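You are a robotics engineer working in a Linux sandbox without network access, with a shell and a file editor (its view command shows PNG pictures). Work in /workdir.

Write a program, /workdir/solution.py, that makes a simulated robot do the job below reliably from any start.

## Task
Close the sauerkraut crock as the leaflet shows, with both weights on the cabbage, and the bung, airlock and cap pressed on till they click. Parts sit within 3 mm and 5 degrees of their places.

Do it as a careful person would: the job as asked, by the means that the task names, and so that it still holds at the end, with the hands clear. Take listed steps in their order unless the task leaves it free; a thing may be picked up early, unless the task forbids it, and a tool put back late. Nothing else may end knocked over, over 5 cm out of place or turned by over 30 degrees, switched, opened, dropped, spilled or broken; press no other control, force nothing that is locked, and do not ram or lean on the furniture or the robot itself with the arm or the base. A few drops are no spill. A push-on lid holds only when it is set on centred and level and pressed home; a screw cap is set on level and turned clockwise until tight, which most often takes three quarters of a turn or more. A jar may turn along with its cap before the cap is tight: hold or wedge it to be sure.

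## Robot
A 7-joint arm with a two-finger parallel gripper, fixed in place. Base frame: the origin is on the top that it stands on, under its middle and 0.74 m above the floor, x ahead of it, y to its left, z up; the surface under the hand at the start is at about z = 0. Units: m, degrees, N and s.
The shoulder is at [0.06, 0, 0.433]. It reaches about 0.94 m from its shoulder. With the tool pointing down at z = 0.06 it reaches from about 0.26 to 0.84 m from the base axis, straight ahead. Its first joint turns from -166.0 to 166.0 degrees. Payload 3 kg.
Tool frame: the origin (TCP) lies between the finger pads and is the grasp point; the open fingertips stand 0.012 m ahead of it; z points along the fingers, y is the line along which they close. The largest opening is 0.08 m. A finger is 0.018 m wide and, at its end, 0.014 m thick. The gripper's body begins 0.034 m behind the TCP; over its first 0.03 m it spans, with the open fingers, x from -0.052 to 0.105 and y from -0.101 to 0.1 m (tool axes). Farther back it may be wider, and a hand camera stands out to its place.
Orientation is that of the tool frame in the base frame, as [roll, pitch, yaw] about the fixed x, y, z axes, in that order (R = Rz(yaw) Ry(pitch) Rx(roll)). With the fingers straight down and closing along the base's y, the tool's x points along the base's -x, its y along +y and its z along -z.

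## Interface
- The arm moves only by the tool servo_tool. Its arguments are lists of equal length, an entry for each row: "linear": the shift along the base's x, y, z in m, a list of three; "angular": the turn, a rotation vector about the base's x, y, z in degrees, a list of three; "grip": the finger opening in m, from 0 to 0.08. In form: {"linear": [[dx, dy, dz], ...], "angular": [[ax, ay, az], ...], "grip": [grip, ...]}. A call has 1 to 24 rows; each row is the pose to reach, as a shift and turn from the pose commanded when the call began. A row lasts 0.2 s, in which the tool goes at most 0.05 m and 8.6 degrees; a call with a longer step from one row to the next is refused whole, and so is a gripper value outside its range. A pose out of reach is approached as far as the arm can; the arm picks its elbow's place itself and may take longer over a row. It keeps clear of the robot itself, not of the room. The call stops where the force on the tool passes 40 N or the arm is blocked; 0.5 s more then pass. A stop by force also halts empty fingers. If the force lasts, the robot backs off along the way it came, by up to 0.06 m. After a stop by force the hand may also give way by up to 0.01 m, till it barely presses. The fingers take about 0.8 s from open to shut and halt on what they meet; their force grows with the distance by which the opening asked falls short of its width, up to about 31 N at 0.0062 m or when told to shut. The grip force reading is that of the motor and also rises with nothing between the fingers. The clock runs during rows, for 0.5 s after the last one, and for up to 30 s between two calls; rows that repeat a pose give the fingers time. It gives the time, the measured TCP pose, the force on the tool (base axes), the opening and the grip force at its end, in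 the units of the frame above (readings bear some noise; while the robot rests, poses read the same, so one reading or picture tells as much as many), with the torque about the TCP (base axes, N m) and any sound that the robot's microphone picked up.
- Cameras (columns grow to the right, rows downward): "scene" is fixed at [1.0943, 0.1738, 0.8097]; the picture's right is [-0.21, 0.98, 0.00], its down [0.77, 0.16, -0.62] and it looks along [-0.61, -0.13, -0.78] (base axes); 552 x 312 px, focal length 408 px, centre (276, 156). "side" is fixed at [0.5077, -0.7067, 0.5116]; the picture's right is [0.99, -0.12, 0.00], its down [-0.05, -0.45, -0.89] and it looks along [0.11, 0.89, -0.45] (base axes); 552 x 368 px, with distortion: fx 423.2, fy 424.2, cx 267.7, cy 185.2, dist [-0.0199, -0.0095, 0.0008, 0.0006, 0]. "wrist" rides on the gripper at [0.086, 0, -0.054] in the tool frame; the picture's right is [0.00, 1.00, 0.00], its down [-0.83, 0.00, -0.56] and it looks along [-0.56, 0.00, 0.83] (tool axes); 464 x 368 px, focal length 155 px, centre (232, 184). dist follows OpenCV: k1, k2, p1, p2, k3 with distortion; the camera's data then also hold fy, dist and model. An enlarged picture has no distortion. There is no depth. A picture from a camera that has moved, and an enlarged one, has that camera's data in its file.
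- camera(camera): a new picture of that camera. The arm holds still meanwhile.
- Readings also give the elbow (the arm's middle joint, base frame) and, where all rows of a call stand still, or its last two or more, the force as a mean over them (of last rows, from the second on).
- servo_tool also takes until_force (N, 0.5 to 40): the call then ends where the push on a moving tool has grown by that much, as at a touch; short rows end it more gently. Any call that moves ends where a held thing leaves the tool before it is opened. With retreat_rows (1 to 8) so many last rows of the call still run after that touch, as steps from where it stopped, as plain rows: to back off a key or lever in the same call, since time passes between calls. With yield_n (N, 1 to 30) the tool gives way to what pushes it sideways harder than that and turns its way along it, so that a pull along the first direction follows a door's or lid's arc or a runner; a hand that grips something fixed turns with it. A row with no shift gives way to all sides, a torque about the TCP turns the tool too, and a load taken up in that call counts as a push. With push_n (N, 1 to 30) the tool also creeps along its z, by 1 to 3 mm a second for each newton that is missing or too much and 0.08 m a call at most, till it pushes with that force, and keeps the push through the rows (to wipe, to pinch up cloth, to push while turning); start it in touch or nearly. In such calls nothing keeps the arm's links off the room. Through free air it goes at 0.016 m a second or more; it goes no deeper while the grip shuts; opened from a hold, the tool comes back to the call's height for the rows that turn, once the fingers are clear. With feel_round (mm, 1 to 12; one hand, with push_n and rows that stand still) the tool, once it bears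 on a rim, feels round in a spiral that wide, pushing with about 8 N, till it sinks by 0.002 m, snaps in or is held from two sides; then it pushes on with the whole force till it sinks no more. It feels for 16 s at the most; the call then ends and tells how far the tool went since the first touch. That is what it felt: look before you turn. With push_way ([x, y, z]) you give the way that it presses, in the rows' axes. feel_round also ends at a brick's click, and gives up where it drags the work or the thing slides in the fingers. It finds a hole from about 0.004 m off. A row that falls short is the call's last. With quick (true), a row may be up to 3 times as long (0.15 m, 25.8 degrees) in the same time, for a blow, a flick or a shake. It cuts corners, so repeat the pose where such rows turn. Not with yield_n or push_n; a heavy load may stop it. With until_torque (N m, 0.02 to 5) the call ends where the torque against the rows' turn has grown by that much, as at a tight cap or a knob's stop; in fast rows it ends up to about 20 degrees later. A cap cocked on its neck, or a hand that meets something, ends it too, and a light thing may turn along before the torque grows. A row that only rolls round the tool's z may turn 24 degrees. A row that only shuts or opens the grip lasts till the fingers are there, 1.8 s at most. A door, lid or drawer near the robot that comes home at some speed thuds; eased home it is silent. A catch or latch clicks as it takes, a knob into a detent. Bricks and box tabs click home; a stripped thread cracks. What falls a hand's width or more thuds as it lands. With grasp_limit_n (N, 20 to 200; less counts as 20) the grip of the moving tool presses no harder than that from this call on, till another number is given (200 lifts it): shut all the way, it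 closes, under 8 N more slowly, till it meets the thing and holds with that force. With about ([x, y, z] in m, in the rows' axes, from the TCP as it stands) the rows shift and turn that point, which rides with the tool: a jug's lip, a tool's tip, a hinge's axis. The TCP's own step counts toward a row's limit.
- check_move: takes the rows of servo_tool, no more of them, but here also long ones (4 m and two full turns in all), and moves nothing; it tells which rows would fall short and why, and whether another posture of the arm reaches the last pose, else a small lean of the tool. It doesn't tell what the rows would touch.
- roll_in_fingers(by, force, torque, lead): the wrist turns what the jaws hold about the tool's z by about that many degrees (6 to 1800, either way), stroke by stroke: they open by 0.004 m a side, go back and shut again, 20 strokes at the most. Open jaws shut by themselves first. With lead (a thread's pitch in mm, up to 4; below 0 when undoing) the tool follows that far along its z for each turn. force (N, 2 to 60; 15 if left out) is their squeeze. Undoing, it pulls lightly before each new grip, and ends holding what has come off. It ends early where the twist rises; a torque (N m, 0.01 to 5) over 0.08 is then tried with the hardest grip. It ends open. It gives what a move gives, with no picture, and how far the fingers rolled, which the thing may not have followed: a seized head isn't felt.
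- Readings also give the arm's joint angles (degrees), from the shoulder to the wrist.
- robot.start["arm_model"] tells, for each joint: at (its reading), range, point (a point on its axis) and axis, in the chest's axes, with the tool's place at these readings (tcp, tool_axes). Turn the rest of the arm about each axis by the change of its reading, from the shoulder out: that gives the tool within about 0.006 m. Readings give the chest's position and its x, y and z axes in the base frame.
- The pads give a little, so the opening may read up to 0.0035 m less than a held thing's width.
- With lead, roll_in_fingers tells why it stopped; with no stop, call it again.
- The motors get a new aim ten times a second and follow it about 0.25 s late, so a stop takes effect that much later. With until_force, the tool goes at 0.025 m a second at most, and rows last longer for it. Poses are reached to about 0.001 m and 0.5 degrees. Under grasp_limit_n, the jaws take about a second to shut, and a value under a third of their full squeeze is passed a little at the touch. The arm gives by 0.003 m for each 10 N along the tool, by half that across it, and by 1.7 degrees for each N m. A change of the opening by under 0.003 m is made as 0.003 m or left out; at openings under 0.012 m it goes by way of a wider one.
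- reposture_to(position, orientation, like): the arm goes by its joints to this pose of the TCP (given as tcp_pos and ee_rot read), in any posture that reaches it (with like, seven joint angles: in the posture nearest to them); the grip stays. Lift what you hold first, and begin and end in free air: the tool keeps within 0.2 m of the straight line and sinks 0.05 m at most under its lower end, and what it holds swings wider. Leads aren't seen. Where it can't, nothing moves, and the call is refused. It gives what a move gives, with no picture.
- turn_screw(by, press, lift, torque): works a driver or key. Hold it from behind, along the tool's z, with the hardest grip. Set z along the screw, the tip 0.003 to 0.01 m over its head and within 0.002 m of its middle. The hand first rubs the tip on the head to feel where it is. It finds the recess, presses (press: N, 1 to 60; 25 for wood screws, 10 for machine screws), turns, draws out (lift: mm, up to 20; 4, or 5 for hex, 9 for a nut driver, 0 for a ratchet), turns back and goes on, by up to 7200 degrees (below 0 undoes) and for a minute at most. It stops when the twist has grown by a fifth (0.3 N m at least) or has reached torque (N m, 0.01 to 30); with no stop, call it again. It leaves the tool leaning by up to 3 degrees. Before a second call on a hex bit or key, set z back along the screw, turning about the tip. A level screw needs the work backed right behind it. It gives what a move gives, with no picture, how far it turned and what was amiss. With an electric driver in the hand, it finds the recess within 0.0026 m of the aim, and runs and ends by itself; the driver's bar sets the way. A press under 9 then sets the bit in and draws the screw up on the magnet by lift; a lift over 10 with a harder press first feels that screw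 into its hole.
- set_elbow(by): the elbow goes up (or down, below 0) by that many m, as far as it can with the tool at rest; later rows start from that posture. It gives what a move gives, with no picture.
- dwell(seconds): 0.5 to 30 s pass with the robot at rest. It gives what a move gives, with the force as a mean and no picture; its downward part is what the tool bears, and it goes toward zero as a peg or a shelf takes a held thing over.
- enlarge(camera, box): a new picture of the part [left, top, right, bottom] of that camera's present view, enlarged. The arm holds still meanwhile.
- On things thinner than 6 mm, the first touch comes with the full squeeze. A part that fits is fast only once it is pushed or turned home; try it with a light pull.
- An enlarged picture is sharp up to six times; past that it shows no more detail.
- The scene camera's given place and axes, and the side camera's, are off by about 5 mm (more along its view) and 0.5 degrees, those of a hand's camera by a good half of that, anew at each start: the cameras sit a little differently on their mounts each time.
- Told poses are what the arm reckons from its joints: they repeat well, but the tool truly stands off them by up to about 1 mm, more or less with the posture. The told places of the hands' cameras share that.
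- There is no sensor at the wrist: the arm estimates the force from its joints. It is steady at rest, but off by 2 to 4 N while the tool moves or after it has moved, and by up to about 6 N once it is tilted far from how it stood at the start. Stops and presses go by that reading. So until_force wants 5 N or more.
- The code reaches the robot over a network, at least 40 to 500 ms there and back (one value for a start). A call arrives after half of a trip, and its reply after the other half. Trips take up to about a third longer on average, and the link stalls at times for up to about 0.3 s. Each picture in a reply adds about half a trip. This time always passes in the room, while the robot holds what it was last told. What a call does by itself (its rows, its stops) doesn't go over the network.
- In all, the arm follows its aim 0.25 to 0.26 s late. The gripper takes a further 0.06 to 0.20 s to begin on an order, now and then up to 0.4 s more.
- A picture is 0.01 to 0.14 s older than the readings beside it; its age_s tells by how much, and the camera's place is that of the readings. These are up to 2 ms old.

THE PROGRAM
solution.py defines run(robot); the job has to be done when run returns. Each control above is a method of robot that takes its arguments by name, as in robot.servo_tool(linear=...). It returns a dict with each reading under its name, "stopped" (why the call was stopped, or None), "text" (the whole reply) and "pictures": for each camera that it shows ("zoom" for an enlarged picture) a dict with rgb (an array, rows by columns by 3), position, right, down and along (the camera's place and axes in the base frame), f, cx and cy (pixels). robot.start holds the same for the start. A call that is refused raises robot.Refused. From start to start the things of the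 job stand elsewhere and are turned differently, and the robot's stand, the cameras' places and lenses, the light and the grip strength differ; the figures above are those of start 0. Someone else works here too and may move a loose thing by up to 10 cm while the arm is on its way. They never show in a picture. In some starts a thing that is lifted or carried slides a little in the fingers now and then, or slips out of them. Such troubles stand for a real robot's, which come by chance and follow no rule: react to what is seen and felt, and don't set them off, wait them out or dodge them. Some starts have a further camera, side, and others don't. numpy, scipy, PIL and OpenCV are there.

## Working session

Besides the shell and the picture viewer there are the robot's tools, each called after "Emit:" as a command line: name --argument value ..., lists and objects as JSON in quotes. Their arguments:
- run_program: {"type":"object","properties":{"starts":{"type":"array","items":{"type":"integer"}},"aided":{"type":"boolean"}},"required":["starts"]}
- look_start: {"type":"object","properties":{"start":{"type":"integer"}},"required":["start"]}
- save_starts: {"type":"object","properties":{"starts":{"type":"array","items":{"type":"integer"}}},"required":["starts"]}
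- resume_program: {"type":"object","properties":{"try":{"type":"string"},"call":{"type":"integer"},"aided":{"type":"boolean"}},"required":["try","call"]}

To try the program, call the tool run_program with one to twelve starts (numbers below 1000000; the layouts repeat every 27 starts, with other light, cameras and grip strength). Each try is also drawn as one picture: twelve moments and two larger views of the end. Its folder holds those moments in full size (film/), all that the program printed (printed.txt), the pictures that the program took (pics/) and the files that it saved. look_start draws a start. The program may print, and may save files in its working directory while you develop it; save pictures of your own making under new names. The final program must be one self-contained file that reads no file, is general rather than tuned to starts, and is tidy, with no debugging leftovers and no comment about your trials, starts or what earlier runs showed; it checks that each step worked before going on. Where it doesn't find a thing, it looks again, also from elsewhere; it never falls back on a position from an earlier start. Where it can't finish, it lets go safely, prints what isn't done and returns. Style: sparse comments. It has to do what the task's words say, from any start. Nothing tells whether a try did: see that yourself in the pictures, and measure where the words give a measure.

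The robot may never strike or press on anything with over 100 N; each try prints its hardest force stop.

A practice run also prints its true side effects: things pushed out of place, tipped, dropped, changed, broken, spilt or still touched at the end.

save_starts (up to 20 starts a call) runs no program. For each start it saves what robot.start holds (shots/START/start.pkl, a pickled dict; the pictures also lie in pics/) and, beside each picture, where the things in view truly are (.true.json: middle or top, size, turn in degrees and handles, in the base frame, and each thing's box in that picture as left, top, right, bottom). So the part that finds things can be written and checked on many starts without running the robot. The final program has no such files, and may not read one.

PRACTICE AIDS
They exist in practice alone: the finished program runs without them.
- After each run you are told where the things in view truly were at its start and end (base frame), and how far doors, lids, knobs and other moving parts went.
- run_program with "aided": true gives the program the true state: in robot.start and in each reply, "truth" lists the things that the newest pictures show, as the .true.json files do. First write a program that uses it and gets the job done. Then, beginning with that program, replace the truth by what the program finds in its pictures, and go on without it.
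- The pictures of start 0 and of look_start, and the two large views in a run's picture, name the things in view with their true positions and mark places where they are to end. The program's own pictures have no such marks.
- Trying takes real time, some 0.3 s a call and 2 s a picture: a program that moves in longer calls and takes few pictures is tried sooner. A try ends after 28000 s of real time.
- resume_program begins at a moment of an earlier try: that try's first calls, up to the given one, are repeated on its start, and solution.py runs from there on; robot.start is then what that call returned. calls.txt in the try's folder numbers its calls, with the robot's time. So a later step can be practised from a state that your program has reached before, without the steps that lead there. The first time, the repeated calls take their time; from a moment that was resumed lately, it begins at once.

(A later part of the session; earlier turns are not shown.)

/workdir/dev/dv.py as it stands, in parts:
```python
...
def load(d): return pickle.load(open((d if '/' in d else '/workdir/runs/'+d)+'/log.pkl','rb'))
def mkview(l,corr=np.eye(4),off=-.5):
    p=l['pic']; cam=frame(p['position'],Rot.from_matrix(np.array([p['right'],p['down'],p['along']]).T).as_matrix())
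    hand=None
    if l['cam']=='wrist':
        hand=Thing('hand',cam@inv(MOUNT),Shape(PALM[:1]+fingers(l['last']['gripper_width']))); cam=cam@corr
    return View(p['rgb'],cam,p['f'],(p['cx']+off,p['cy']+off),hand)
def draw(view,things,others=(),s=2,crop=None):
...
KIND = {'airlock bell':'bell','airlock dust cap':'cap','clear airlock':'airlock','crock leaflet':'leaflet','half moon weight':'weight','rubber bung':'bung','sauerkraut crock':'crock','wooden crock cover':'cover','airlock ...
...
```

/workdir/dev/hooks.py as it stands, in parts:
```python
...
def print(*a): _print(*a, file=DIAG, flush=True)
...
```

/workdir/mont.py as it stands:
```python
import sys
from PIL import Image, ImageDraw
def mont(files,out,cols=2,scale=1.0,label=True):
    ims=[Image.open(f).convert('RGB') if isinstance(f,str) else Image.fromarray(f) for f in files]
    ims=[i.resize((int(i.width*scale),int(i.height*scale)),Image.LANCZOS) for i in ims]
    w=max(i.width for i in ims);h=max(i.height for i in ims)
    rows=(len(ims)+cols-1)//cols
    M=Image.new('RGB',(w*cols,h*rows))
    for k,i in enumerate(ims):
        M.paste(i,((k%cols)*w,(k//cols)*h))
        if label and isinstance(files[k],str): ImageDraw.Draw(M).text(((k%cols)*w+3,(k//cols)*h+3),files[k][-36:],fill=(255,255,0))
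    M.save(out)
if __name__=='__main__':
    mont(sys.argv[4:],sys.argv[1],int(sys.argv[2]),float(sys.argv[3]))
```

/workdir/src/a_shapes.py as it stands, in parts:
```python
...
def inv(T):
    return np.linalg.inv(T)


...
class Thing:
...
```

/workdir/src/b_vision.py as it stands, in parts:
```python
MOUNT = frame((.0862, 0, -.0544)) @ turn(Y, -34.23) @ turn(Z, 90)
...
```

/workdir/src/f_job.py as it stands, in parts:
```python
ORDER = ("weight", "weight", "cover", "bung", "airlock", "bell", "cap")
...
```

```bash
cd /workdir && cat dev/hooks.py dev/ov.py dev/rep.sh mk.sh; cat dev/dv.py; ls runs
```

```text
# ---- development wrapper ----
import pickle, time, traceback
np.set_printoptions(precision=1, suppress=True, linewidth=200)
LOG, TRUE, STATES = [], {}, []
DIAG = open('diag.txt', 'w'); _print = print
def print(*a): _print(*a, file=DIAG, flush=True)
KIND = {'airlock bell':'bell','airlock dust cap':'cap','clear airlock':'airlock','crock leaflet':'leaflet','half moon weight':'weight','rubber bung':'bung','sauerkraut crock':'crock','wooden crock cover':'cover','airlock board':'small board','crock lid board':'large board'}
class Spy:
    def __init__(s, r): s.r = r; s.start = r.start; s.Refused = r.Refused; s.last = {k: v for k, v in r.start.items() if k != 'pictures'}; s.tag = ''; s.n = 0
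    def __getattr__(s, name):
        def call(**kw):
            s.n += 1
            try: out = getattr(s.r, name)(**kw)
            except s.r.Refused as e: print('     REFUSED', s.n, name, str(e)[:150]); raise
            if name in ('camera', 'enlarge'):
                LOG.append(dict(tag=s.tag, n=s.n, cam=kw['camera'], pic=list(out['pictures'].values())[0], last=s.last, truth=out.get('truth')))
                if out.get('truth'):
                    for k in {t['name'] for t in out['truth']}: TRUE[KIND.get(k, k)] = [t for t in out['truth'] if t['name'] == k]
            elif 'tcp_pos' in out:
                s.last = {k: v for k, v in out.items() if k != 'pictures'}
                heard = [l for l in out['text'].splitlines() if l.startswith('heard')]
                if out['stopped'] or heard: print('     #%d %s z=%.1f F=%s %s %s' % (s.n, name, out['tcp_pos'][2] * 1000, np.array(out['ft_force']), str(out['stopped'] or '')[:110], heard))
            return out
        return call
def say(t, pose=None):
    t = t if pose is None else t.at(pose)
    T = TRUE.get(t.kind)
    e = ''
    if T:
        b = min(T, key=lambda u: np.linalg.norm(u['centre'] - t.centre)); e = ' err%s tilt%s' % (np.round(1000 * (t.centre - b['centre']), 1), b['tilt'])
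    return '%s c%s az%.0f tilt%.1f m%.2f%s' % (t.kind, t.centre * 1000, azimuth(t.axis if angle(t.axis, Z) > 20 else t.pose[:3, 0]), angle(t.axis, Z), t.merit, e)
def wrap(name, after=None, before=None):
    f = getattr(Job, name)
    def g(self, *a, **k):
        old = self.robot.tag; self.robot.tag = name; t0 = time.process_time()
        if before: print('#%d p%d %s %s' % (self.robot.n, len(LOG), name, before(self, *a)))
        try: r = f(self, *a, **k)
        finally: self.robot.tag = old
        if after: print('  #%d p%d %s: %s [%.0fs]' % (self.robot.n, len(LOG), name, after(self, r, *a), time.process_time() - t0))
        return r
    setattr(Job, name, g)
def snap(j):
    STATES.append(dict(n=j.robot.n, things=[(t.kind, t.pose, t.clicked) for t in j.things], stack=[j.things.index(t) for t in j.stack if t in j.things], lens=j.lens, table=j.table, joints=j.joints)); return len(STATES) - 1
def gdesc(j, r, part, *a):
    if r is None: return '%s none (state %d)' % (part.kind, snap(j))
    loc = inv(part.pose) @ r[0]
    return '%s lean %.0f roll %.0f beta %.0f s %.0f off %.0f open %.0f room %.1f (state %d)' % (part.kind, angle(r[0][:3, 2], -Z), 90 - angle(r[0][:3, 1], Z), np.degrees(np.arctan2(loc[2, 0], -loc[2, 2])), loc[2, 3] * 1000, 1000 * np.hypot(*loc[:2, 3]), r[1] * 1000, 1000 * hand_room(r[0], r[1], j.things), snap(j))
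wrap('calibrate', lambda j, r: j.lens[:3, 3] * 1000)
wrap('survey', lambda j, r: '\n    '.join([''] + [say(t) for t in j.things[1:]]))
wrap('inspect', lambda j, r, t, *a: '%s %s' % (r, say(t)))
wrap('find', lambda j, r, *a: say(r), lambda j, *a: a)
wrap('misfit', lambda j, r, t: np.array(r))
wrap('choose_grip', gdesc)
wrap('pick', lambda j, r, *a: 'width %.1f' % (j.opening * 1000))
wrap('measure_held', lambda j, r: 'o%s axis%s m%.2f %s' % (j.held.pose[:3, 3] * 1000, np.degrees(np.arcsin(j.held.axis)), LAST[1], say(j.held, j.tool @ j.held.pose).split('m0.00')[1]))
wrap('lower', lambda j, r, seat, *a: 'let go at %s from seat' % ((j.things[-1].pose - seat)[:3, 3] * 1000))
wrap('follow_crock', lambda j, r: say(j.stack[0]))
wrap('push', lambda j, r, t, *a: a[-1] * 1000)
wrap('press', lambda j, r, t: t.clicked)
_slide = Body.slide
def slide(self, goal, *a, **k):
    r = _slide(self, goal, *a, **k)
    if self.robot.tag == 'lower' and self.held: print('     slide dev', ((self.tool - goal) @ self.held.pose)[:3, 3] * 1000, 'rot', Rot.from_matrix((self.tool @ inv(goal))[:3, :3]).as_rotvec(degrees=True), 'F', np.array(self.reply['ft_force']))
    return r
Body.slide = slide
_correct = Job.correct
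def correct(self, thing, *a, **k):
    p = thing.centre; r = _correct(self, thing, *a, **k)
    if self.robot.tag != 'survey': print('     correct', thing.kind, r, (thing.centre - p) * 1000, 'm%.2f' % LAST[0])
    return r
Job.correct = correct
LAST = [0, 0]; _fit = fit
def fit(*a, **k):
    r = _fit(*a, **k); LAST[0] = r.merit
    no = max(v.no for v in a[1])
    if r.kind != 'pads' and (no not in FITS or (FITS[no][0] == r.kind and FITS[no][2] < r.merit)): FITS[no] = (r.kind, r.pose, r.merit)
    LAST[1] = FITS[no][2] if no in FITS else 0
    return r
FITS = {}; _view_of = Body.view_of
def view_of(self, *a, **k):
    v = _view_of(self, *a, **k); v.no = len(LOG) - 1; LOG[-1]['lens'] = self.lens; return v
Body.view_of = view_of
_run = run
def run(robot):
    try: _run(Spy(robot))
    except Exception: print(traceback.format_exc()[-900:]); _print('CRASH')
    finally:
        for i, f in FITS.items(): LOG[i]['fit'] = f
        pickle.dump(LOG, open('log.pkl', 'wb')); pickle.dump(STATES, open('states.pkl', 'wb')); print('cpu %.0f s' % time.process_time())
from dv import *
L=load(sys.argv[1]); ims=[]
for i in [int(a) for a in sys.argv[3:]]:
    l=L[i]; v=mkview(l,inv(MOUNT)@l['lens']@MOUNT)
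    im=draw(v,[Thing(*l['fit'][:2])] if 'fit' in l else [],s=1)
    cv2.putText(im,'%d %s %s'%(i,l['tag'],'%s %.2f'%l['fit'][::2] if 'fit' in l else ''),(3,14),0,.5,(255,255,0)); ims.append(im)
mont(ims,'/workdir/pics/m.png',int(sys.argv[2]))
#!/bin/sh
# short report of a try's diagnostics: only what is notable
for r in "$@"; do echo "== $r"; grep -h "Trying\|False\|none\|REFUSED\|Error\|find\|Not done\|cpu\|leaves\|left\|thud\|blocked" /workdir/runs/$r/diag.txt | cut -c1-190; done
#!/bin/sh
cd /workdir; if [ "$1" = final ]; then cat src/[a-z]_*.py > solution.py; else cat src/[a-z]_*.py dev/hooks.py > solution.py; fi; python3 -c "import ast;ast.parse(open('solution.py').read())"
import sys,glob,pickle,time,os
sys.path.insert(0,'/workdir')
exec(''.join(open(f).read() for f in sorted(glob.glob('/workdir/src/[a-z]_*.py'))))
from mont import mont
np.set_printoptions(precision=2,suppress=True,linewidth=170)
def load(d): return pickle.load(open((d if '/' in d else '/workdir/runs/'+d)+'/log.pkl','rb'))
def mkview(l,corr=np.eye(4),off=-.5):
    p=l['pic']; cam=frame(p['position'],Rot.from_matrix(np.array([p['right'],p['down'],p['along']]).T).as_matrix())
    hand=None
    if l['cam']=='wrist':
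        hand=Thing('hand',cam@inv(MOUNT),Shape(PALM[:1]+fingers(l['last']['gripper_width']))); cam=cam@corr
    return View(p['rgb'],cam,p['f'],(p['cx']+off,p['cy']+off),hand)
def draw(view,things,others=(),s=2,crop=None):
    im=cv2.resize(view.rgb,None,fx=s,fy=s,interpolation=cv2.INTER_CUBIC); U=[]
    for t in things:
        p,way,w=view.outline(t,[o for o in others if o is not t])
        if not len(p): continue
        off,cl,n=view.match(p,way,w,1); uv=view.project(p); U.append(uv)
        for u,o,c,ww in zip(uv,off,cl,w):
            cv2.circle(im,tuple(np.round(((u+.5)*s-.5)*8).astype(int)),9 if abs(ww)>.5 else 5,(0,255,0) if c>.4 and abs(o)<1.2 else (255,0,255),-1,cv2.LINE_AA,3)
    if crop and U:
        U=np.vstack(U)*s; c=(U.min(0)+U.max(0))/2; h=np.ptp(U,axis=0).max()/2*1.15+6
        im=cv2.warpAffine(im,np.array([[1,0,h-c[0]],[0,1,h-c[1]]])*crop/(2*h),(crop,crop),flags=cv2.INTER_AREA)
    return im
def desc(t): return '%s c%s az%.1f tilt%.1f yaw%.1f m%s'%(t.kind,np.round(t.centre*1000,1),azimuth(t.axis),angle(t.axis,Z),azimuth(t.pose[:3,0]),np.round(t.merit,2))
def placed(kind,centre,R=np.eye(4)):
    return Thing(kind,frame(centre)@R@frame(-SHAPES[kind].centre))
KIND = {'airlock bell':'bell','airlock dust cap':'cap','clear airlock':'airlock','crock leaflet':'leaflet','half moon weight':'weight','rubber bung':'bung','sauerkraut crock':'crock','wooden crock cover':'cover','airlock board':'small board','crock lid board':'large board'}
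def truths(s,extra=()):
    import json
    th={}
    for t in [t for f in glob.glob(f'/workdir/shots/{s%27}/pics/*.true.json') for t in json.load(open(f))['things']]+list(extra):
        if t['name'] in KIND: th[(KIND[t['name']],tuple(np.round(t['centre'],2)))]=t
    return [(k,t) for (k,c),t in th.items()]
def guesses(k,t):
    c=np.array(t['centre'])
    if k=='small board': c=c*(1,1,0)+.004*Z
    if t['tilt']>45: return [placed(k,c,turn(Z,t['yaw']+s)@turn(Y,90)) for s in (90,-90)]
    return [placed(k,c,turn(Z,t['yaw']))]
SURVEYS=sorted(glob.glob('/workdir/runs/00[45]_*'))
def startno(r): return int(r.split('start')[1])

def lview(l,dist=None,ppm=3300):
    v=mkview(l,inv(MOUNT)@l['lens']@MOUNT)
    if dist is not None:
        if np.ndim(dist): dist=np.linalg.norm(v.eye-dist)
        k=ppm*dist/v.focal
        if k<1:
            im=cv2.warpAffine(v.rgb,np.array([[k,0,0],[0,k,0]]),tuple((v.size*k).astype(int)),flags=cv2.INTER_LINEAR)
            v=View(im,v.camera,v.focal*k,v.middle*k,v.hand)
    return v
002_start0
003_start0
004_start12
004_start4
005_start1
005_start10
005_start11
005_start13
005_start15
005_start17
005_start19
005_start27
005_start3
005_start6
005_start7
005_start9
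006_start6
007_start3
007_start6
008_start6
009_start6
010_start0
010_start2
010_start6
011_start0
012_start1
012_start10
012_start11
012_start15
012_start4
012_start7
```

```bash
cd /workdir && grep -n "airlock" runs/012_start7/diag.txt | cut -c1-200 | head -24; echo; grep -n "correct cover\|correct crock\|correct airlock" runs/01[02]_start*/diag.txt | cut -c1-120 | head -70
```

```text
13:    airlock c[144.1 690.2  19.2] az88 tilt89.3 m0.47 err[ 1.1 -0.8  0.2] tilt90
84:  #188 p49 inspect: True airlock c[143.2 689.9  21.2] az87 tilt90.0 m0.45 err[ 0.2 -1.1  2.2] tilt90 [4s]
86:  #188 p49 choose_grip: airlock lean 20 roll -20 beta 90 s 76 off 5 open 48 room 1.6 (state 4) [8s]
108:  #241 p63 inspect: True airlock c[373.8 249.8  28.1] az-140 tilt90.0 m0.73 err[-0.2  0.8  1.1] tilt90 [4s]
110:  #241 p63 choose_grip: airlock lean 20 roll 0 beta 70 s 53 off 0 open 52 room 6.8 (state 5) [2s]
132:  #299 p77 inspect: True airlock c[372.1 287.1  27.5] az42 tilt89.9 m0.75 err[0.1 0.1 1.5] tilt90 [4s]
134:  #299 p77 choose_grip: airlock lean 20 roll 0 beta 70 s 53 off 0 open 52 room 6.2 (state 6) [3s]
156:  #353 p91 inspect: True airlock c[372.4 286.4  27.1] az43 tilt89.9 m0.74 err[0.4 1.4 1.1] tilt90 [5s]
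158:  #353 p91 choose_grip: airlock lean 20 roll 0 beta 70 s 53 off 0 open 52 room 5.8 (state 7) [3s]
180:  #407 p105 inspect: True airlock c[370.2 287.3  28.3] az42 tilt90.0 m0.75 err[0.2 0.3 1.3] tilt90 [4s]
182:  #407 p105 choose_grip: airlock lean 20 roll 0 beta 70 s 53 off 0 open 52 room 7.0 (state 8) [3s]

runs/010_start0/diag.txt:22:     correct crock True [0.4 0.4 0.2] m0.75
runs/010_start0/diag.txt:24:     correct crock True [-0.1 -0.1  0.1] m0.74
runs/010_start0/diag.txt:27:     correct crock True [-0.1 -0.4 -0.5] m0.81
runs/010_start0/diag.txt:35:     correct crock True [-0.2  0.7  0.3] m0.85
runs/010_start0/diag.txt:38:     correct crock True [ 0.2 -0.3 -0.1] m0.88
runs/010_start0/diag.txt:46:     correct crock True [-0.6  0.9 -0.1] m0.81
runs/010_start0/diag.txt:48:     correct crock True [-0.4  0.2 -0.2] m0.81
runs/010_start0/diag.txt:52:     correct crock True [0.8 0.  0.1] m0.69
runs/010_start0/diag.txt:60:     correct cover True [-0.1 -0.   0.3] m0.74
runs/010_start0/diag.txt:63:     correct cover True [-0.  -0.5  0.3] m0.55
runs/010_start0/diag.txt:69:     correct cover True [ 0.2  0.1 -0.2] m0.68
runs/010_start0/diag.txt:77:     correct cover False [0. 0. 0.] m0.43
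runs/010_start0/diag.txt:81:     correct cover True [ 1.  -0.3  0. ] m0.45
runs/010_start0/diag.txt:87:     correct airlock True [-0.2 -0.   0.1] m0.78
runs/010_start0/diag.txt:99:     correct airlock True [-0.1 -0.  -0. ] m0.62
runs/010_start0/diag.txt:102:     correct airlock True [-0.1 -0.1 -0.1] m0.84
runs/010_start0/diag.txt:110:     correct airlock True [-0.1 -0.2  0.1] m0.74
runs/010_start0/diag.txt:114:     correct airlock True [-0.3 -0.1 -0.1] m0.44
runs/010_start0/diag.txt:120:     correct airlock True [-0.  -0.1  0. ] m0.44
runs/010_start2/diag.txt:22:     correct crock True [-0.4  0.1  0.2] m0.81
runs/010_start2/diag.txt:26:     correct crock True [ 0.2 -0.1 -0.3] m0.81
runs/010_start2/diag.txt:34:     correct crock True [-0.2 -0.7  0.1] m0.66
runs/010_start2/diag.txt:38:     correct crock True [-0.1 -0.1 -0.1] m0.78
runs/010_start2/diag.txt:46:     correct crock True [0.8 0.1 0.3] m0.86
runs/010_start2/diag.txt:49:     correct crock True [-0.5 -0.1  0. ] m0.72
runs/010_start2/diag.txt:57:     correct cover True [-0.3  0.1  0.3] m0.77
runs/010_start2/diag.txt:60:     correct cover True [0.3 0.1 0.3] m0.62
runs/010_start2/diag.txt:66:     correct cover True [ 0.2 -0.  -0.1] m0.62
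runs/010_start2/diag.txt:74:     correct cover True [ 0.1  0.1 -0. ] m0.63
runs/010_start2/diag.txt:76:     correct cover True [ 0.  -0.2  0. ] m0.58
runs/010_start2/diag.txt:82:     correct airlock True [-0.1 -0.3  0.2] m0.76
runs/010_start2/diag.txt:94:     correct airlock True [-0.  -0.4  0.4] m0.76
runs/010_start2/diag.txt:97:     correct airlock True [-0.2  0.6 -0. ] m0.84
runs/010_start2/diag.txt:108:     correct airlock True [-0.1 -0.3 -0. ] m0.73
runs/010_start2/diag.txt:111:     correct airlock True [-0.1  0.1  0.1] m0.43
runs/010_start2/diag.txt:117:     correct airlock True [0.4 0.4 0.2] m0.43
runs/010_start6/diag.txt:22:     correct crock True [0.2 0.4 0.7] m0.71
runs/010_start6/diag.txt:26:     correct crock True [-0.   0.2 -0.6] m0.80
runs/010_start6/diag.txt:34:     correct crock True [-0.4 -0.1  0.3] m0.81
runs/010_start6/diag.txt:37:     correct crock True [ 0.3 -0.1 -0.7] m0.85
runs/010_start6/diag.txt:45:     correct crock True [-0.7 -0.1  0.3] m0.84
runs/010_start6/diag.txt:49:     correct crock True [-0.2 -0.3  0.3] m0.66
runs/010_start6/diag.txt:57:     correct cover True [0.5 0.6 0.1] m0.77
runs/010_start6/diag.txt:60:     correct cover True [ 0.   0.3 -0. ] m0.71
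runs/010_start6/diag.txt:66:     correct cover True [-0.  -0.1 -0.2] m0.73
runs/010_start6/diag.txt:74:     correct cover True [0.  0.3 0. ] m0.60
runs/010_start6/diag.txt:80:     correct airlock True [-0.1 -0.2  0.1] m0.71
runs/010_start6/diag.txt:92:     correct airlock True [-0.8 -0.5  0. ] m0.72
runs/010_start6/diag.txt:95:     correct airlock True [0.1 0.1 0.2] m0.83
runs/010_start6/diag.txt:103:     correct airlock True [ 0.1  0.1 -0. ] m0.73
runs/010_start6/diag.txt:107:     correct airlock True [-0.2  0.5 -0. ] m0.44
runs/010_start6/diag.txt:113:     correct airlock True [ 0.1 -0.   0.1] m0.44
runs/012_start1/diag.txt:39:     correct crock True [ 0.4 -0.4  0.3] m0.81
runs/012_start1/diag.txt:46:     correct crock True [-0.   0.  -0.2] m0.80
runs/012_start1/diag.txt:54:     correct crock True [-1.1  0.3  0.4] m0.65
runs/012_start1/diag.txt:62:     correct crock True [-0.2 -0.3 -0.3] m0.72
runs/012_start1/diag.txt:70:     correct crock True [ 0.7 -0.1  0.2] m0.80
runs/012_start1/diag.txt:78:     correct crock True [-0.1  1.   0. ] m0.57
runs/012_start1/diag.txt:86:     correct cover True [-1.4 -0.3  0.6] m0.71
runs/012_start1/diag.txt:93:     correct cover True [-0.1 -0.5  0.3] m0.63
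runs/012_start1/diag.txt:99:     correct cover True [0.3 0.2 0.1] m0.60
runs/012_start10/diag.txt:22:     correct crock True [-0.1 -0.   0.2] m0.79
runs/012_start10/diag.txt:30:     correct crock True [ 0.  -0.3  0.3] m0.81
runs/012_start10/diag.txt:38:     correct crock True [ 0.3  0.1 -0.2] m0.85
runs/012_start10/diag.txt:46:     correct crock True [-0.3  0.2 -0.1] m0.80
runs/012_start10/diag.txt:54:     correct crock True [-0.1 -0.4 -0.2] m0.77
runs/012_start10/diag.txt:62:     correct crock True [-0.4 -0.1  0.4] m0.60
runs/012_start10/diag.txt:70:     correct cover True [ 0.9 -0.1  0. ] m0.69
runs/012_start10/diag.txt:77:     correct cover True [-0.3  0.2  0.2] m0.59
runs/012_start10/diag.txt:83:     correct cover True [0. 0. 0.] m0.61
```

```bash
cd /workdir && sed -n 84,112p runs/012_start7/diag.txt | cut -c1-170; grep -n "measure_held\|False" runs/012_start15/diag.txt | tail -12 | cut -c1-170; grep -B2 "correct cover False" runs/010_start0/diag.txt runs/012_start4/diag.txt | cut -c1-150
```

```text
  #188 p49 inspect: True airlock c[143.2 689.9  21.2] az87 tilt90.0 m0.45 err[ 0.2 -1.1  2.2] tilt90 [4s]
  #188 p49 misfit: [ 253.5 -157.5   90.     0. ] [0s]
  #188 p49 choose_grip: airlock lean 20 roll -20 beta 90 s 76 off 5 open 48 room 1.6 (state 4) [8s]
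  #198 p51 measure_held: o[-75.5   0.7   5.3] axis[89.5 -0.5 -0.1] m0.65  err[ 0.5 -0.3  0.5] tilt90 [1s]
  #198 p51 pick: width 36.3 [1s]
  #203 p52 measure_held: o[-75.6   0.6   5.1] axis[89.5 -0.4  0.1] m0.73  err[ 0.3  1.1 -0.4] tilt0 [1s]
     correct cover False [0. 0. 0.] m0.25
Trying again: the bung is no longer where it was.
  #208 p54 follow_crock: crock c[238.6 454.8  57.7] az-89 tilt0.2 m0.70 err[-0.4 -0.2 -0.3] tilt0 [1s]
  #211 p55 measure_held: o[-75.6   0.6   5.1] axis[89.5 -0.4  0.1] m0.72  err[ 0.3  0.1 -0.3] tilt0 [1s]
     correct cover False [0. 0. 0.] m0.39
Trying again: the bung is no longer where it was.
  #216 p57 follow_crock: crock c[238.6 454.8  57.7] az-89 tilt0.2 m0.70 err[-0.4 -0.2 -0.3] tilt0 [1s]
  #219 p58 measure_held: o[-75.6   0.5   5.2] axis[89.6 -0.4  0.1] m0.72  err[ 0.1  0.5 -0.1] tilt0 [1s]
     correct cover False [0. 0. 0.] m0.39
Trying again: the bung is no longer where it was.
  #224 p60 follow_crock: crock c[238.6 454.8  57.7] az-89 tilt0.2 m0.70 err[-0.4 -0.2 -0.3] tilt0 [1s]
  #227 p61 measure_held: o[-75.5   0.6   5.4] axis[89.5 -0.4 -0.1] m0.67  err[0.2 0.1 1.4] tilt90 [1s]
     slide dev [-0.2  0.1  0. ] rot [-0.   0.   0.1] F [ 0.5 -0.6  1.5]
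     slide dev [0.1 0.8 0.2] rot [-0.   0.   0.1] F [-1.6  0.6  0.4]
     slide dev [-0.3 -0.3  0.2] rot [-0.   0.   0.1] F [-1.6  0.4  0. ]
     #231 servo_tool z=32.9 F=[-2.5  0.   0.9] stopped in row 6: the force on the tool changed by as much as was asked; the commanded pose now lies on the ro []
     slide dev [-0.1  0.3  3.4] rot [-0.   0.   0.1] F [-2.5  0.   0.9]
  #233 p61 lower: let go at [-0.1  0.3  0. ] from seat [0s]
  #241 p63 inspect: True airlock c[373.8 249.8  28.1] az-140 tilt90.0 m0.73 err[-0.2  0.8  1.1] tilt90 [4s]
  #241 p63 misfit: [ 245.5 -150.6   90.     0. ] [0s]
  #241 p63 choose_grip: airlock lean 20 roll 0 beta 70 s 53 off 0 open 52 room 6.8 (state 5) [2s]
  #254 p65 measure_held: o[-50.   -0.1  17.5] axis[ 71.2   0.2 -18.8] m0.58  err[ 0.3 -0.9  1.4] tilt90 [1s]
  #254 p65 pick: width 36.6 [1s]
172:  #407 p108 measure_held: o[-56.   -0.1  19.6] axis[ 70.5   0.  -19.5] m0.67  err[ 0.7 -0.2  1. ] tilt90 [1s]
182:  #431 p112 measure_held: o[-55.2   0.2  19.2] axis[ 70.5  -0.2 -19.5] m0.69  err[0.7 0.1 1.3] tilt90 [1s]
184:  #436 p113 measure_held: o[-55.2   0.1  19.5] axis[ 70.3  -0.1 -19.7] m0.70  err[0.2 0.6 0.4] tilt0 [1s]
185:     correct cover False [0. 0. 0.] m0.31
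188:  #444 p116 measure_held: o[-55.1  -0.1  19.6] axis[ 70.2   0.  -19.8] m0.71  err[1.  0.5 0.7] tilt0 [0s]
189:     correct cover False [0. 0. 0.] m0.12
192:  #452 p119 measure_held: o[-55.1  -0.1  19.6] axis[ 70.2   0.  -19.8] m0.69  err[ 1.4 -0.2  0.8] tilt0 [0s]
193:     correct cover False [0. 0. 0.] m0.12
196:  #460 p122 measure_held: o[-55.2  -0.6  19.4] axis[ 70.3   0.3 -19.7] m0.67  err[0.  0.6 1. ] tilt90 [1s]
206:  #484 p126 measure_held: o[-55.6   0.3  19.8] axis[ 70.4  -0.3 -19.6] m0.69  err[ 0.6 -0.3  0.8] tilt90 [1s]
208:  #489 p127 measure_held: o[-55.6   0.2  20.1] axis[ 70.2  -0.2 -19.8] m0.69  err[0.9 0.9 0.3] tilt0 [1s]
209:     correct cover False [0. 0. 0.] m0.27
runs/010_start0/diag.txt-  #195 p55 pick: width 36.4 [1s]
runs/010_start0/diag.txt-  #199 p56 measure_held: o[-70.9   0.5  26.9] axis[ 70.   -0.3 -20. ] m0.71  err[0.8 1.2 0.8] tilt1 [1s]
runs/010_start0/diag.txt:     correct cover False [0. 0. 0.] m0.43
--
runs/012_start4/diag.txt-  #217 p57 pick: width 37.3 [1s]
runs/012_start4/diag.txt-  #221 p58 measure_held: o[-60.9   0.9  24.2] axis[ 70.2  -0.8 -19.8] m0.66  err[ 0.9  0.  -0.4] tilt1 [1s]
runs/012_start4/diag.txt:     correct cover False [0. 0. 0.] m0.43
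```

```bash
cd /workdir/dev && export OMP_NUM_THREADS=1 && python3 - <<'E'
from dv import *
ims=[]
for r,ids in (('012_start7',[52,55,66]),('012_start15',[113,116,127])):
    L=load(r)
    for i in ids:
        l=L[i]; v=mkview(l,inv(MOUNT)@l['lens']@MOUNT)
        im=draw(v,[Thing(*l['fit'][:2])] if 'fit' in l else [],s=1)
        cv2.putText(im,'%d %s %s'%(i,l['tag'],'%s %.2f'%l['fit'][::2] if 'fit' in l else ''),(3,14),0,.5,(255,255,0)); ims.append(im)
mont(ims,'/workdir/pics/m.png',3)
E
```

```text
(no output)
```

View /workdir/pics/m.png

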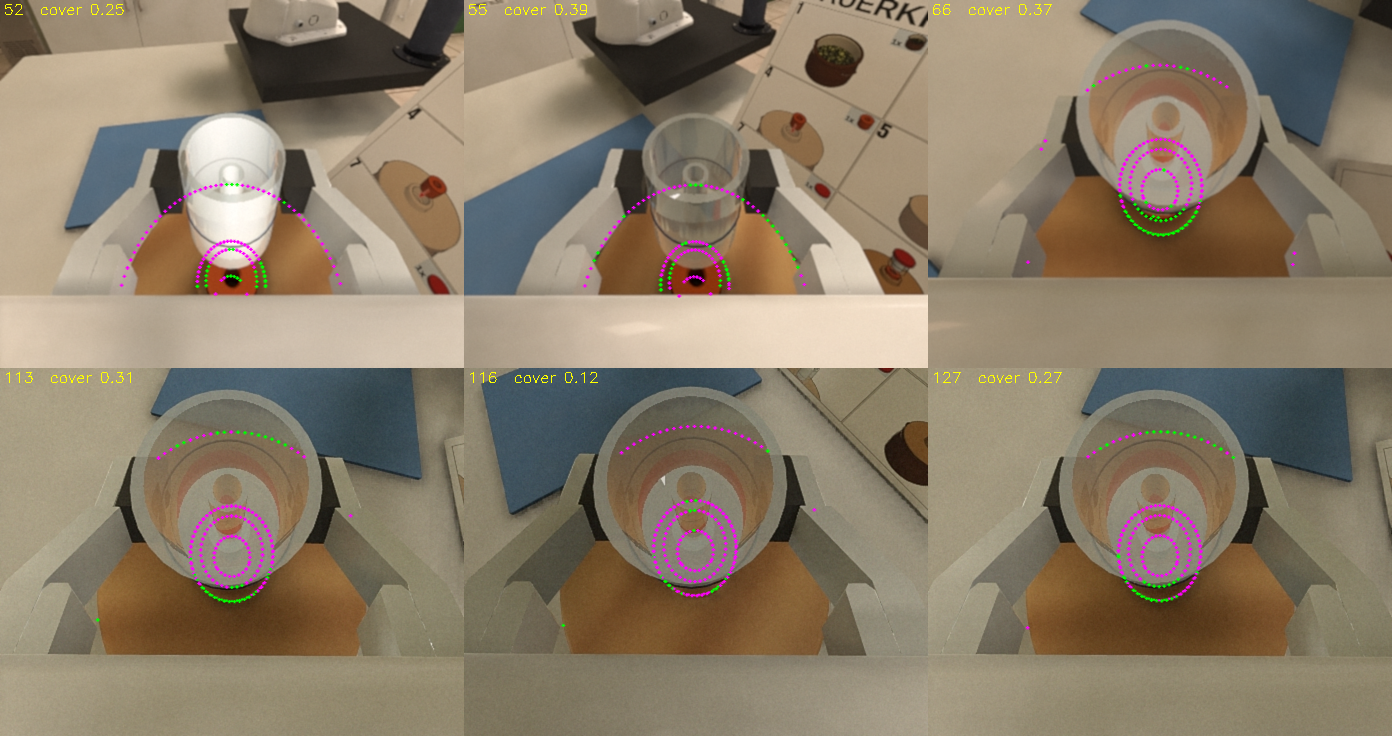

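```bash
cd /workdir && sed -n 1,36p runs/012_start1/diag.txt | cut -c1-150; sed -n 100,112p runs/012_start1/diag.txt | cut -c1-190; cd dev; export OMP_NUM_THREADS=1; python3 ov.py 012_start1 3 1 3 4 5 6 7
```

```text
  #5 p1 calibrate: [-2.1  1.4 -2.4] [1s]
#16 p9 find ('cap',)
  #28 p15 inspect: False cap c[429.  704.7   6. ] az0 tilt0.7 m0.66 err[-76.    9.7   0. ] tilt0 [1s]
  #42 p21 inspect: True cap c[503.9 695.4   6. ] az-0 tilt0.0 m0.68 err[-1.1  0.4  0. ] tilt0 [6s]
  #42 p21 find: cap c[503.9 695.4   6. ] az-0 tilt0.0 m0.68 err[-1.1  0.4  0. ] tilt0 [13s]
#42 p21 find ('bung',)
  #56 p27 inspect: True bung c[354.6 613.6  22.7] az-0 tilt0.1 m0.89 err[-0.4 -0.4  0.7] tilt0 [3s]
  #56 p27 find: bung c[354.6 613.6  22.7] az-0 tilt0.1 m0.89 err[-0.4 -0.4  0.7] tilt0 [10s]
#56 p27 find ('airlock',)
  #72 p34 inspect: True airlock c[276.2 688.   27.6] az-87 tilt89.9 m0.70 err[-0.8 -0.   0.6] tilt90 [3s]
  #72 p34 find: airlock c[276.2 688.   27.6] az-87 tilt89.9 m0.70 err[-0.8 -0.   0.6] tilt90 [21s]
#72 p34 find ('bell',)
  #76 p36 inspect: False bell c[203.8 459.1  20.9] az-0 tilt1.4 m0.46 err[ -85.2 -161.9   -8.1] tilt0 [0s]
  #81 p38 inspect: False bell c[496.9 450.6  12.3] az132 tilt90.2 m0.46 err[ 207.9 -170.4  -16.7] tilt0 [0s]
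  #86 p39 inspect: False bell c[209.7 344.9  11.7] az-0 tilt90.0 m0.38 err[ -79.3 -276.1  -17.3] tilt0 [1s]
  #95 p42 inspect: False bell c[373.4 349.6  12. ] az0 tilt90.1 m0.40 err[  84.4 -271.4  -17. ] tilt0 [0s]
  #98 p43 inspect: False bell c[500.7 315.7  11.5] az-0 tilt89.6 m0.35 err[ 211.7 -305.3  -17.5] tilt0 [1s]
  #107 p46 inspect: True bell c[289.3 621.8  29.2] az-0 tilt0.4 m0.83 err[0.3 0.8 0.2] tilt0 [2s]
  #107 p46 find: bell c[289.3 621.8  29.2] az-0 tilt0.4 m0.83 err[0.3 0.8 0.2] tilt0 [24s]
  #107 p46 survey: 
    crock c[318.  457.9  57. ] az-83 tilt0.1 m0.80 err[-3.  -0.1 -1. ] tilt0
    leaflet c[ 35.8 465.8 132.6] az84 tilt0.0 m0.71 err[-1.2  1.8 -0.4] tilt0
    large board c[329.2 250.7   4.1] az90 tilt0.0 m0.87 err[-0.8  0.7  0.1] tilt0
    small board c[408.  254.2  11.6] az-0 tilt0.0 m0.55 err[  60.  -400.8   -2.4] tilt0
    cover c[261.  250.7  23.3] az-0 tilt0.1 m0.87 err[-1.   0.7 -1.7] tilt0
    weight c[426.2 146.3  15.6] az110 tilt6.2 m0.78 err[ 0.2 -0.7 -5.4] tilt7
    weight c[408.9 296.6  29.8] az90 tilt2.4 m0.71 err[-1.1  0.6  5.8] tilt0
    cap c[503.9 695.4   6. ] az-0 tilt0.0 m0.68 err[-1.1  0.4  0. ] tilt0
    bung c[354.6 613.6  22.7] az-0 tilt0.1 m0.89 err[-0.4 -0.4  0.7] tilt0
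    airlock c[276.2 688.   27.6] az-87 tilt89.9 m0.70 err[-0.8 -0.   0.6] tilt90
    bell c[289.3 621.8  29.2] az-0 tilt0.4 m0.83 err[0.3 0.8 0.2] tilt0 [104s]
  #112 p48 inspect: True crock c[320.7 458.3  57.6] az-84 tilt0.1 m0.78 err[-0.3  0.3 -0.4] tilt0 [3s]
  #117 p50 inspect: True weight c[410.6 296.2  23.6] az90 tilt0.1 m0.59 err[ 0.6  0.2 -0.4] tilt0 [6s]
  #117 p50 misfit: [156.5 -64.    0.1 173.8] [0s]
  #117 p50 choose_grip: weight lean 0 roll -0 beta 0 s 28 off 0 open 34 room 4.0 (state 0) [1s]
  #126 p52 measure_held: o[-0.3  0.1 27.4] axis[  0.1  -0.1 -89.8] m0.72  err[ 0.7 -0.2 -0.3] tilt0 [1s]
  #263 p83 misfit: [0.2 0.7 0.  0. ] [1s]
  #270 p85 inspect: True airlock c[276.3 687.7  27.9] az-87 tilt89.9 m0.71 err[-0.7 -0.3  0.9] tilt90 [4s]
  #270 p85 misfit: [ 234.3 -150.4   89.9    0. ] [0s]
  #270 p85 choose_grip: airlock lean 20 roll 0 beta 70 s 53 off 0 open 52 room 7.0 (state 4) [3s]
     #275 servo_tool z=42.0 F=[ 0.2 -0.4  1.4] stopped in row 10: the force on the tool changed by as much as was asked; the commanded pose now lies on the r []
Trying again: the hand met something on its way to the airlock.
  #280 p87 follow_crock: crock c[320.2 458.8  58. ] az-84 tilt0.1 m0.78 err[-0.8  0.8  0. ] tilt0 [1s]
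  #287 p89 inspect: True airlock c[277.3 688.6  27.7] az-88 tilt90.0 m0.63 err[ 0.3 -0.4  0.7] tilt90 [3s]
  #287 p89 misfit: [ 235.  -150.6   90.     0. ] [0s]
  #287 p89 choose_grip: airlock lean 20 roll 0 beta 70 s 53 off 0 open 52 room 7.0 (state 5) [2s]
     #292 servo_tool z=41.6 F=[-1.2  1.2  2. ] stopped in row 10: the force on the tool changed by as much as was asked; the commanded pose now lies on the r []
Trying again: the hand met something on its way to the airlock.
  #297 p91 follow_crock: crock c[320.2 458.8  58. ] az-84 tilt0.1 m0.78 err[-0.8  0.8  0. ] tilt0 [1s]
```

View /workdir/pics/m.png

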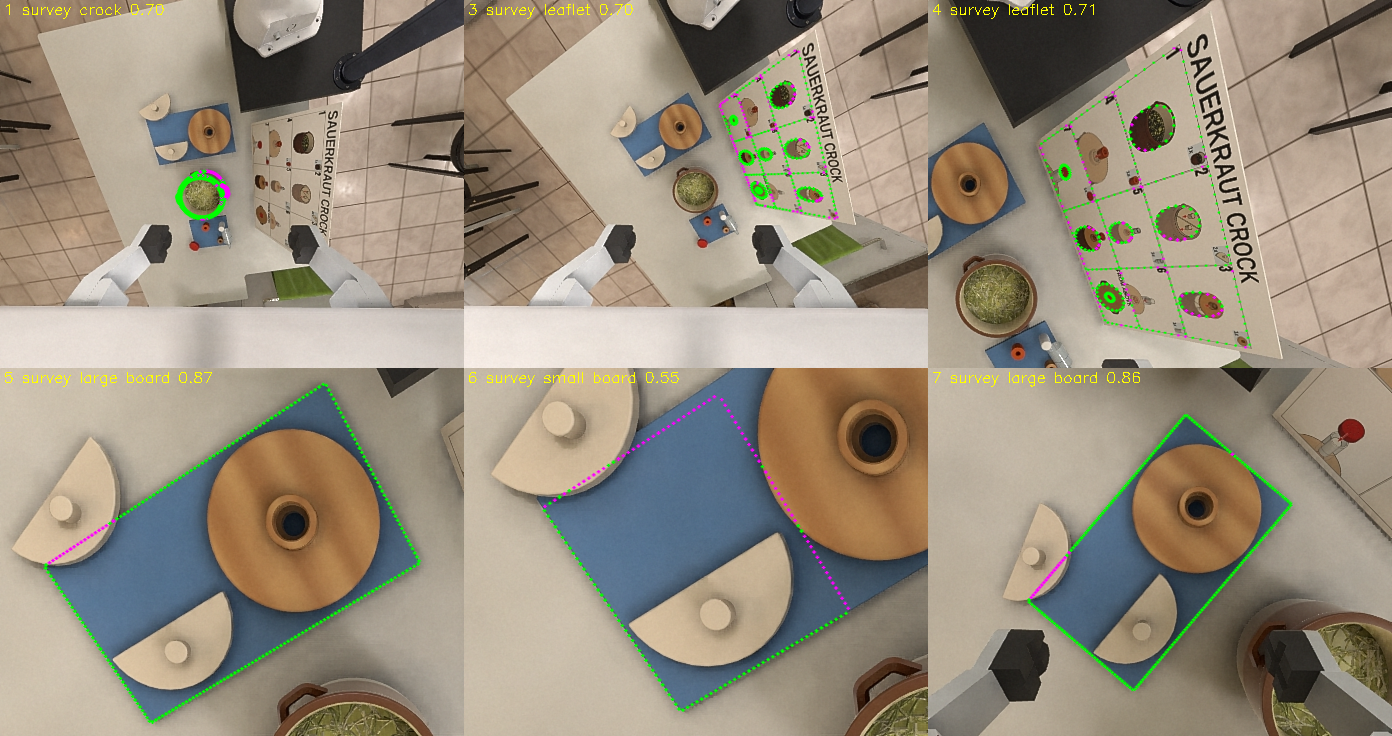

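```bash
cd /workdir/dev && export OMP_NUM_THREADS=1 && ls ../shots | tr '\n' ' ' && python3 - <<'E'
from dv import *
import json
for s in range(20):
    th={}
    for f in glob.glob(f'/workdir/shots/{s}/pics/*.true.json'):
        for t in json.load(open(f))['things']: th[(t['name'],tuple(np.round(t['centre'],2)))]=t
    T=list(th.values())
    parts=[t for t in T if KIND.get(t['name']) in ORDER]
    out=[]
    for t in T:
        if t['name'] not in KIND:
            d=min(np.linalg.norm(np.subtract(t['centre'],p['centre'])[:2]) for p in parts) if parts else 9
            if d<.33: out.append('%s %s z%.0f d%.0f'%(t['name'],(np.array(t['size'])*1000).astype(int),t['centre'][2]*1000,d*1000))
    a=[t for t in T if t['name']=='clear airlock']
    print(s,'airlock tilt',[t['tilt'] for t in a],out)
E
```

```text
0 1 10 11 12 13 14 15 16 17 18 19 2 3 4 5 6 7 8 9 0 airlock tilt [90] []
1 airlock tilt [90] []
2 airlock tilt [90] []
3 airlock tilt [90] []
4 airlock tilt [90] []
5 airlock tilt [90] []
6 airlock tilt [90] []
7 airlock tilt [90] []
8 airlock tilt [90] []
9 airlock tilt [90] []
10 airlock tilt [90] []
11 airlock tilt [90] []
12 airlock tilt [90] []
13 airlock tilt [90] []
14 airlock tilt [90] []
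15 airlock tilt [90] []
16 airlock tilt [90] []
17 airlock tilt [90] []
18 airlock tilt [90] []
19 airlock tilt [90] []
```

```bash
cd /workdir/dev && export OMP_NUM_THREADS=1 && python3 - <<'E'
from dv import *
for r in sorted(glob.glob('/workdir/runs/01*')):
    try: S=pickle.load(open(r+'/states.pkl','rb'))
    except Exception as e: continue
    if not S: continue
    th=S[0]['things']
    b=[p for k,p,*_ in th if k=='small board']; so=[p for k,p,*_ in th if k=='socket']
    print(r[-12:], [(inv(b[0])@x)[:3,3]*1000 for x in so], [(k,((inv(b[0])@Thing(k,p).pose)[:3,3]*1000).round()) for k,p,*_ in th if k in('airlock',)])
E
cat plantest.py; cat seektest.py | head -40
```

```text
s/010_start0 [array([35.17, 40.35,  7.46])] [('airlock', array([-22.,  59.,  27.]))]
s/010_start2 [array([35.12, 39.98,  7.64])] [('airlock', array([107.,  26.,  19.]))]
s/010_start6 [array([-35.12, -39.96,   7.25])] [('airlock', array([  63., -112.,   19.]))]
s/012_start1 [] [('airlock', array([-134.,  478.,   20.]))]
/012_start10 [array([35.29, 40.22,  7.46])] [('airlock', array([138.,   1.,  19.]))]
/012_start11 [array([35.02, 40.36,  7.34])] [('airlock', array([14., 92., 25.]))]
/012_start15 [array([35.07, 40.49,  7.18])] [('airlock', array([ 56., -31.,  26.]))]
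s/012_start4 [array([-34.97, -39.89,   7.65])] [('airlock', array([ -34., -131.,   19.]))]
s/012_start7 [array([35.03, 40.64,  7.32])] [('airlock', array([ -8., 160.,  19.]))]
from dv import *
class R: pass
def job(s):
    r=R(); r.start=pickle.load(open(f'/workdir/shots/{s%27}/start.pkl','rb')); r.start.setdefault('text','')
    j=Job(r); j.things=[Thing(k,p) for k,p in pickle.load(open(f'/workdir/dev/world_{s}.pkl','rb'))]
    j.stack=j.known('crock')
    for t in j.things:
        if t.kind in ORDER and t.kind!='cap' and min(angle(t.axis,Z),abs(angle(t.axis,Z)-90))<3: t.pose=set_down(squared(t),j.besides(t)).pose
    return j
if __name__=='__main__':
  for s in [int(a) for a in sys.argv[1:]]:
    j=job(s); print('== start',s)
    for k in ORDER:
        part=[t for t in j.known(k) if t not in j.stack][0]; t0=time.time()
        seats,drop=j.seats(k),SEATS[k][2]*MM; g=j.choose_grip(part,seats,drop); how='direct'
        if g is None:
            for seats in j.spare_seats(part):
                drop=.004; g=j.choose_grip(part,seats,drop); how='STAGE %d'%len(seats)
                if g: break
        if g is None:
            print('  ',k,'NO GRIP',desc(part),'%.0fs'%(time.time()-t0),flush=True); p=j.choose_push(part)
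            print('      push',p and ('lean %.0f open %.0f'%(angle(p[0][:3,2],-Z),p[1]*1000),p[4]*1000),'%.0fs'%(time.time()-t0),flush=True)
        else:
            held=part.at(inv(g[0])@part.pose); c,seat,h,q=j.choose_place(held,seats,drop,part); loc=inv(held.pose)
            lean=angle(g[0][:3,2],-Z)
            if how!='direct' or time.time()-t0>5 or lean>30: print('   %-7s %s lean %.0f roll %.0f beta %.0f s %.0f open %.0f room %.1f | place cost %.1f drop %.0f r %.2f  %.0fs'%(k,how,lean,90-angle(g[0][:3,1],Z),np.degrees(np.arctan2(loc[2,0],-loc[2,2])),loc[2,3]*1000,g[1]*1000,1000*hand_room(g[0],g[1],j.things),c,(h or 0)*1000,np.linalg.norm(part.centre-j.arm.foot),time.time()-t0),flush=True)
        part.pose=j.seats(k)[0]; j.stack.append(part)
from dv import *
ims=[]
for r in SURVEYS[int(sys.argv[1])::2]:
    L=load(r); T=truths(startno(r),L[-1]['truth']); D=dict(T)
    V={i:mkview(L[i]) for i in (0,3,5,7)}
    c=np.array(D['crock']['centre'])*(1,1,0)
    g=c+np.c_[np.random.default_rng(0).uniform(-.3,.3,(3000,2)),np.zeros(3000)]
    table=np.median(V[0].colour(g[V[0].sees(g)]),0)[:2]
    things=[Thing('stand')]; line=r[-8:]+' '
    def look(v): 
        w=v.camera[:3,2]; return v.eye-w*v.eye[2]/w[2]
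    for k,i,spot,span in [('crock',0,c+(.1,-.05,0),.7),('leaflet',0,c,.3),('large board',3,None,.3),('small board',7,None,.3),('cover',3,None,.4),('weight',3,None,.5),('weight',3,None,.5),('socket',7,None,.3),('cap',7,None,.4),('bung',7,None,.4),('airlock',7,None,.4),('bell',7,None,.4)]:
        t0=time.time(); F=seek(k,V[i],look(V[i]) if spot is None else spot,span,things if k!='leaflet' else things[1:],table)
        if not F: line+=f'{k}: NONE; '; continue
        f=F[0]; nxt=[g.merit for g in F if np.linalg.norm(g.centre-f.centre)>.02]
        e=min([np.linalg.norm((np.array(t['centre'])-f.centre)[:2])*1000 for kk,t in T if kk==k] or [-1])
        line+=f"{k[:7]} {f.merit:.2f}/{max(nxt or [0]):.2f} e{e:.0f}{'!!!' if e>10 else ''} {time.time()-t0:.0f}s; "
        things.append(f)
    print(line,flush=True); ims.append(draw(V[7],things[1:],things,s=1))
    pickle.dump([(t.kind,t.pose) for t in things],open(f'/workdir/dev/world_{startno(r)}.pkl','wb'))
mont(ims,f'/workdir/pics/s{sys.argv[1]}.png',4)
```

```bash
cd /workdir && for r in 012_start4 012_start10 012_start11; do echo == $r; grep -A7 "measure_held: o\[-[4-8]" runs/$r/diag.txt | tail -9 | cut -c1-140; done; cat dev/trace.py | head -20; cd dev; python3 trace.py 012_start4 cover bung airlock bell | tail -22
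```

```text
== 012_start4
  #226 p60 follow_crock: crock c[302.7 402.   57.8] az84 tilt0.2 m0.77 err[ 1.7  1.  -0.2] tilt0 [1s]
  #229 p61 measure_held: o[-60.7   1.5  24.4] axis[ 70.   -1.2 -20. ] m0.73  err[0.5 0.4 0.4] tilt1 [1s]
     correct cover True [ 0.4  0.1 -0. ] m0.53
     slide dev [-0.6 -0.5 -0.7] rot [-0.2  0.2 -0. ] F [-1.2  3.4 -1.6]
     slide dev [0.5 0.6 0.5] rot [ 0.1 -0.2 -0.1] F [-1.5  1.8 -0.6]
     slide dev [-0.9 -0.4  0.3] rot [-0.1  0.2 -0. ] F [-1.3  2.2 -1.2]
     #234 servo_tool z=200.3 F=[-3.3  1.4  0.1] stopped in row 22: the force on the tool changed by as much as was asked; the commanded pose
     slide dev [-0.2  0.8  3.4] rot [ 0.1 -0.1  0.1] F [-3.3  1.4  0.1]
  #236 p62 lower: let go at [-0.2  0.8  0. ] from seat [0s]
== 012_start10
  #189 p51 pick: width 36.1 [1s]
  #195 p52 measure_held: o[-58.6   0.9  20.2] axis[ 79.5  -0.8 -10.4] m0.64  err[0.7 0.1 0.9] tilt1 [1s]
     correct cover True [ 0.3  0.4 -0. ] m0.52
     slide dev [ 0.3  0.4 -0.7] rot [-0.  -0.3  0. ] F [-1.3  2.6  4. ]
     slide dev [-0.1 -0.2  1.1] rot [-0.2  0.3  0. ] F [-0.4  4.6  3.1]
     slide dev [ 0.1  0.3 -0.7] rot [ 0.2  0.1 -0. ] F [0.3 3.2 2.8]
     #200 servo_tool z=196.5 F=[-0.9  3.   4.8] stopped in row 21: the force on the tool changed by as much as was asked; the commanded pose
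     slide dev [-0.4 -0.2  3.7] rot [-0.  -0.3  0. ] F [-0.9  3.   4.8]
  #202 p53 lower: let go at [-0.4 -0.2  0. ] from seat [0s]
== 012_start11
  #203 p54 pick: width 36.0 [1s]
  #208 p55 measure_held: o[-70.5   0.3   0. ] axis[89.6 -0.2  0.3] m0.73  err[-0.4  0.8 -0. ] tilt0 [1s]
     correct cover True [-0.4  0.2 -0. ] m0.46
     slide dev [ 0.2  0.2 -0.2] rot [0.3 0.1 0.1] F [2.1 2.6 1.2]
     slide dev [-0.  -0.6  0.3] rot [-0.2 -0.1 -0. ] F [ 1.4  3.1 -0.1]
     slide dev [-0.2  0.  -0.6] rot [ 0.1  0.3 -0. ] F [ 1.   2.  -0.8]
     #213 servo_tool z=205.1 F=[1.7 2.3 1.2] stopped in row 21: the force on the tool changed by as much as was asked; the commanded pose no
     slide dev [-0.1  0.6  3.2] rot [ 0.1 -0.1 -0. ] F [1.7 2.3 1.2]
  #215 p56 lower: let go at [-0.1  0.6  0. ] from seat [0s]
from dv import *
L=load(sys.argv[1]); last={}
for i,l in enumerate(L):
    ch=[]
    for t in l['truth'] or []:
        k=KIND.get(t['name'])
        if k in sys.argv[2:]:
            c=tuple(np.round(np.array(t['centre'])*1000).astype(int).tolist())+(t['tilt'],)
            if last.get(k)!=c: ch.append((k,c))
            last[k]=c
    if ch: print(i,'#%d'%l['n'],l['tag'],ch)
0 #4 calibrate [('cover', (388, 600, 25, 0)), ('bell', (308, 205, 29, 0)), ('bung', (260, 230, 22, 0)), ('airlock', (406, 125, 19, 90))]
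31 #102 measure_held [('cover', (388, 600, 80, 0))]
32 #104 measure_held [('cover', (348, 467, 210, 0))]
34 #115 inspect [('cover', (303, 401, 125, 0))]
38 #128 pick [('bung', (248, 180, 22, 0))]
45 #158 measure_held [('bung', (248, 181, 77, 0))]
46 #163 measure_held [('bung', (305, 402, 182, 0))]
48 #173 inspect [('bung', (303, 401, 138, 0))]
51 #196 inspect [('bung', (303, 401, 137, 0))]
56 #217 measure_held [('airlock', (408, 125, 74, 90))]
57 #221 measure_held [('airlock', (303, 402, 224, 1))]
59 #226 follow_crock [('airlock', (248, 307, 349, 65))]
60 #229 measure_held [('airlock', (303, 401, 224, 1))]
62 #239 inspect [('airlock', (304, 401, 179, 0))]
65 #264 inspect [('airlock', (303, 401, 177, 0))]
70 #284 measure_held [('bell', (308, 205, 84, 0))]
71 #288 measure_held [('bell', (305, 401, 270, 2))]
72 #289  [('bell', (305, 401, 271, 2))]
73 #299 inspect [('bell', (304, 402, 193, 0))]
81 #335 inspect [('cover', (303, 400, 125, 0)), ('bell', (303, 401, 193, 0)), ('bung', (303, 400, 137, 0)), ('airlock', (303, 400, 177, 0))]
84 #357 inspect [('bell', (304, 401, 193, 0))]
```

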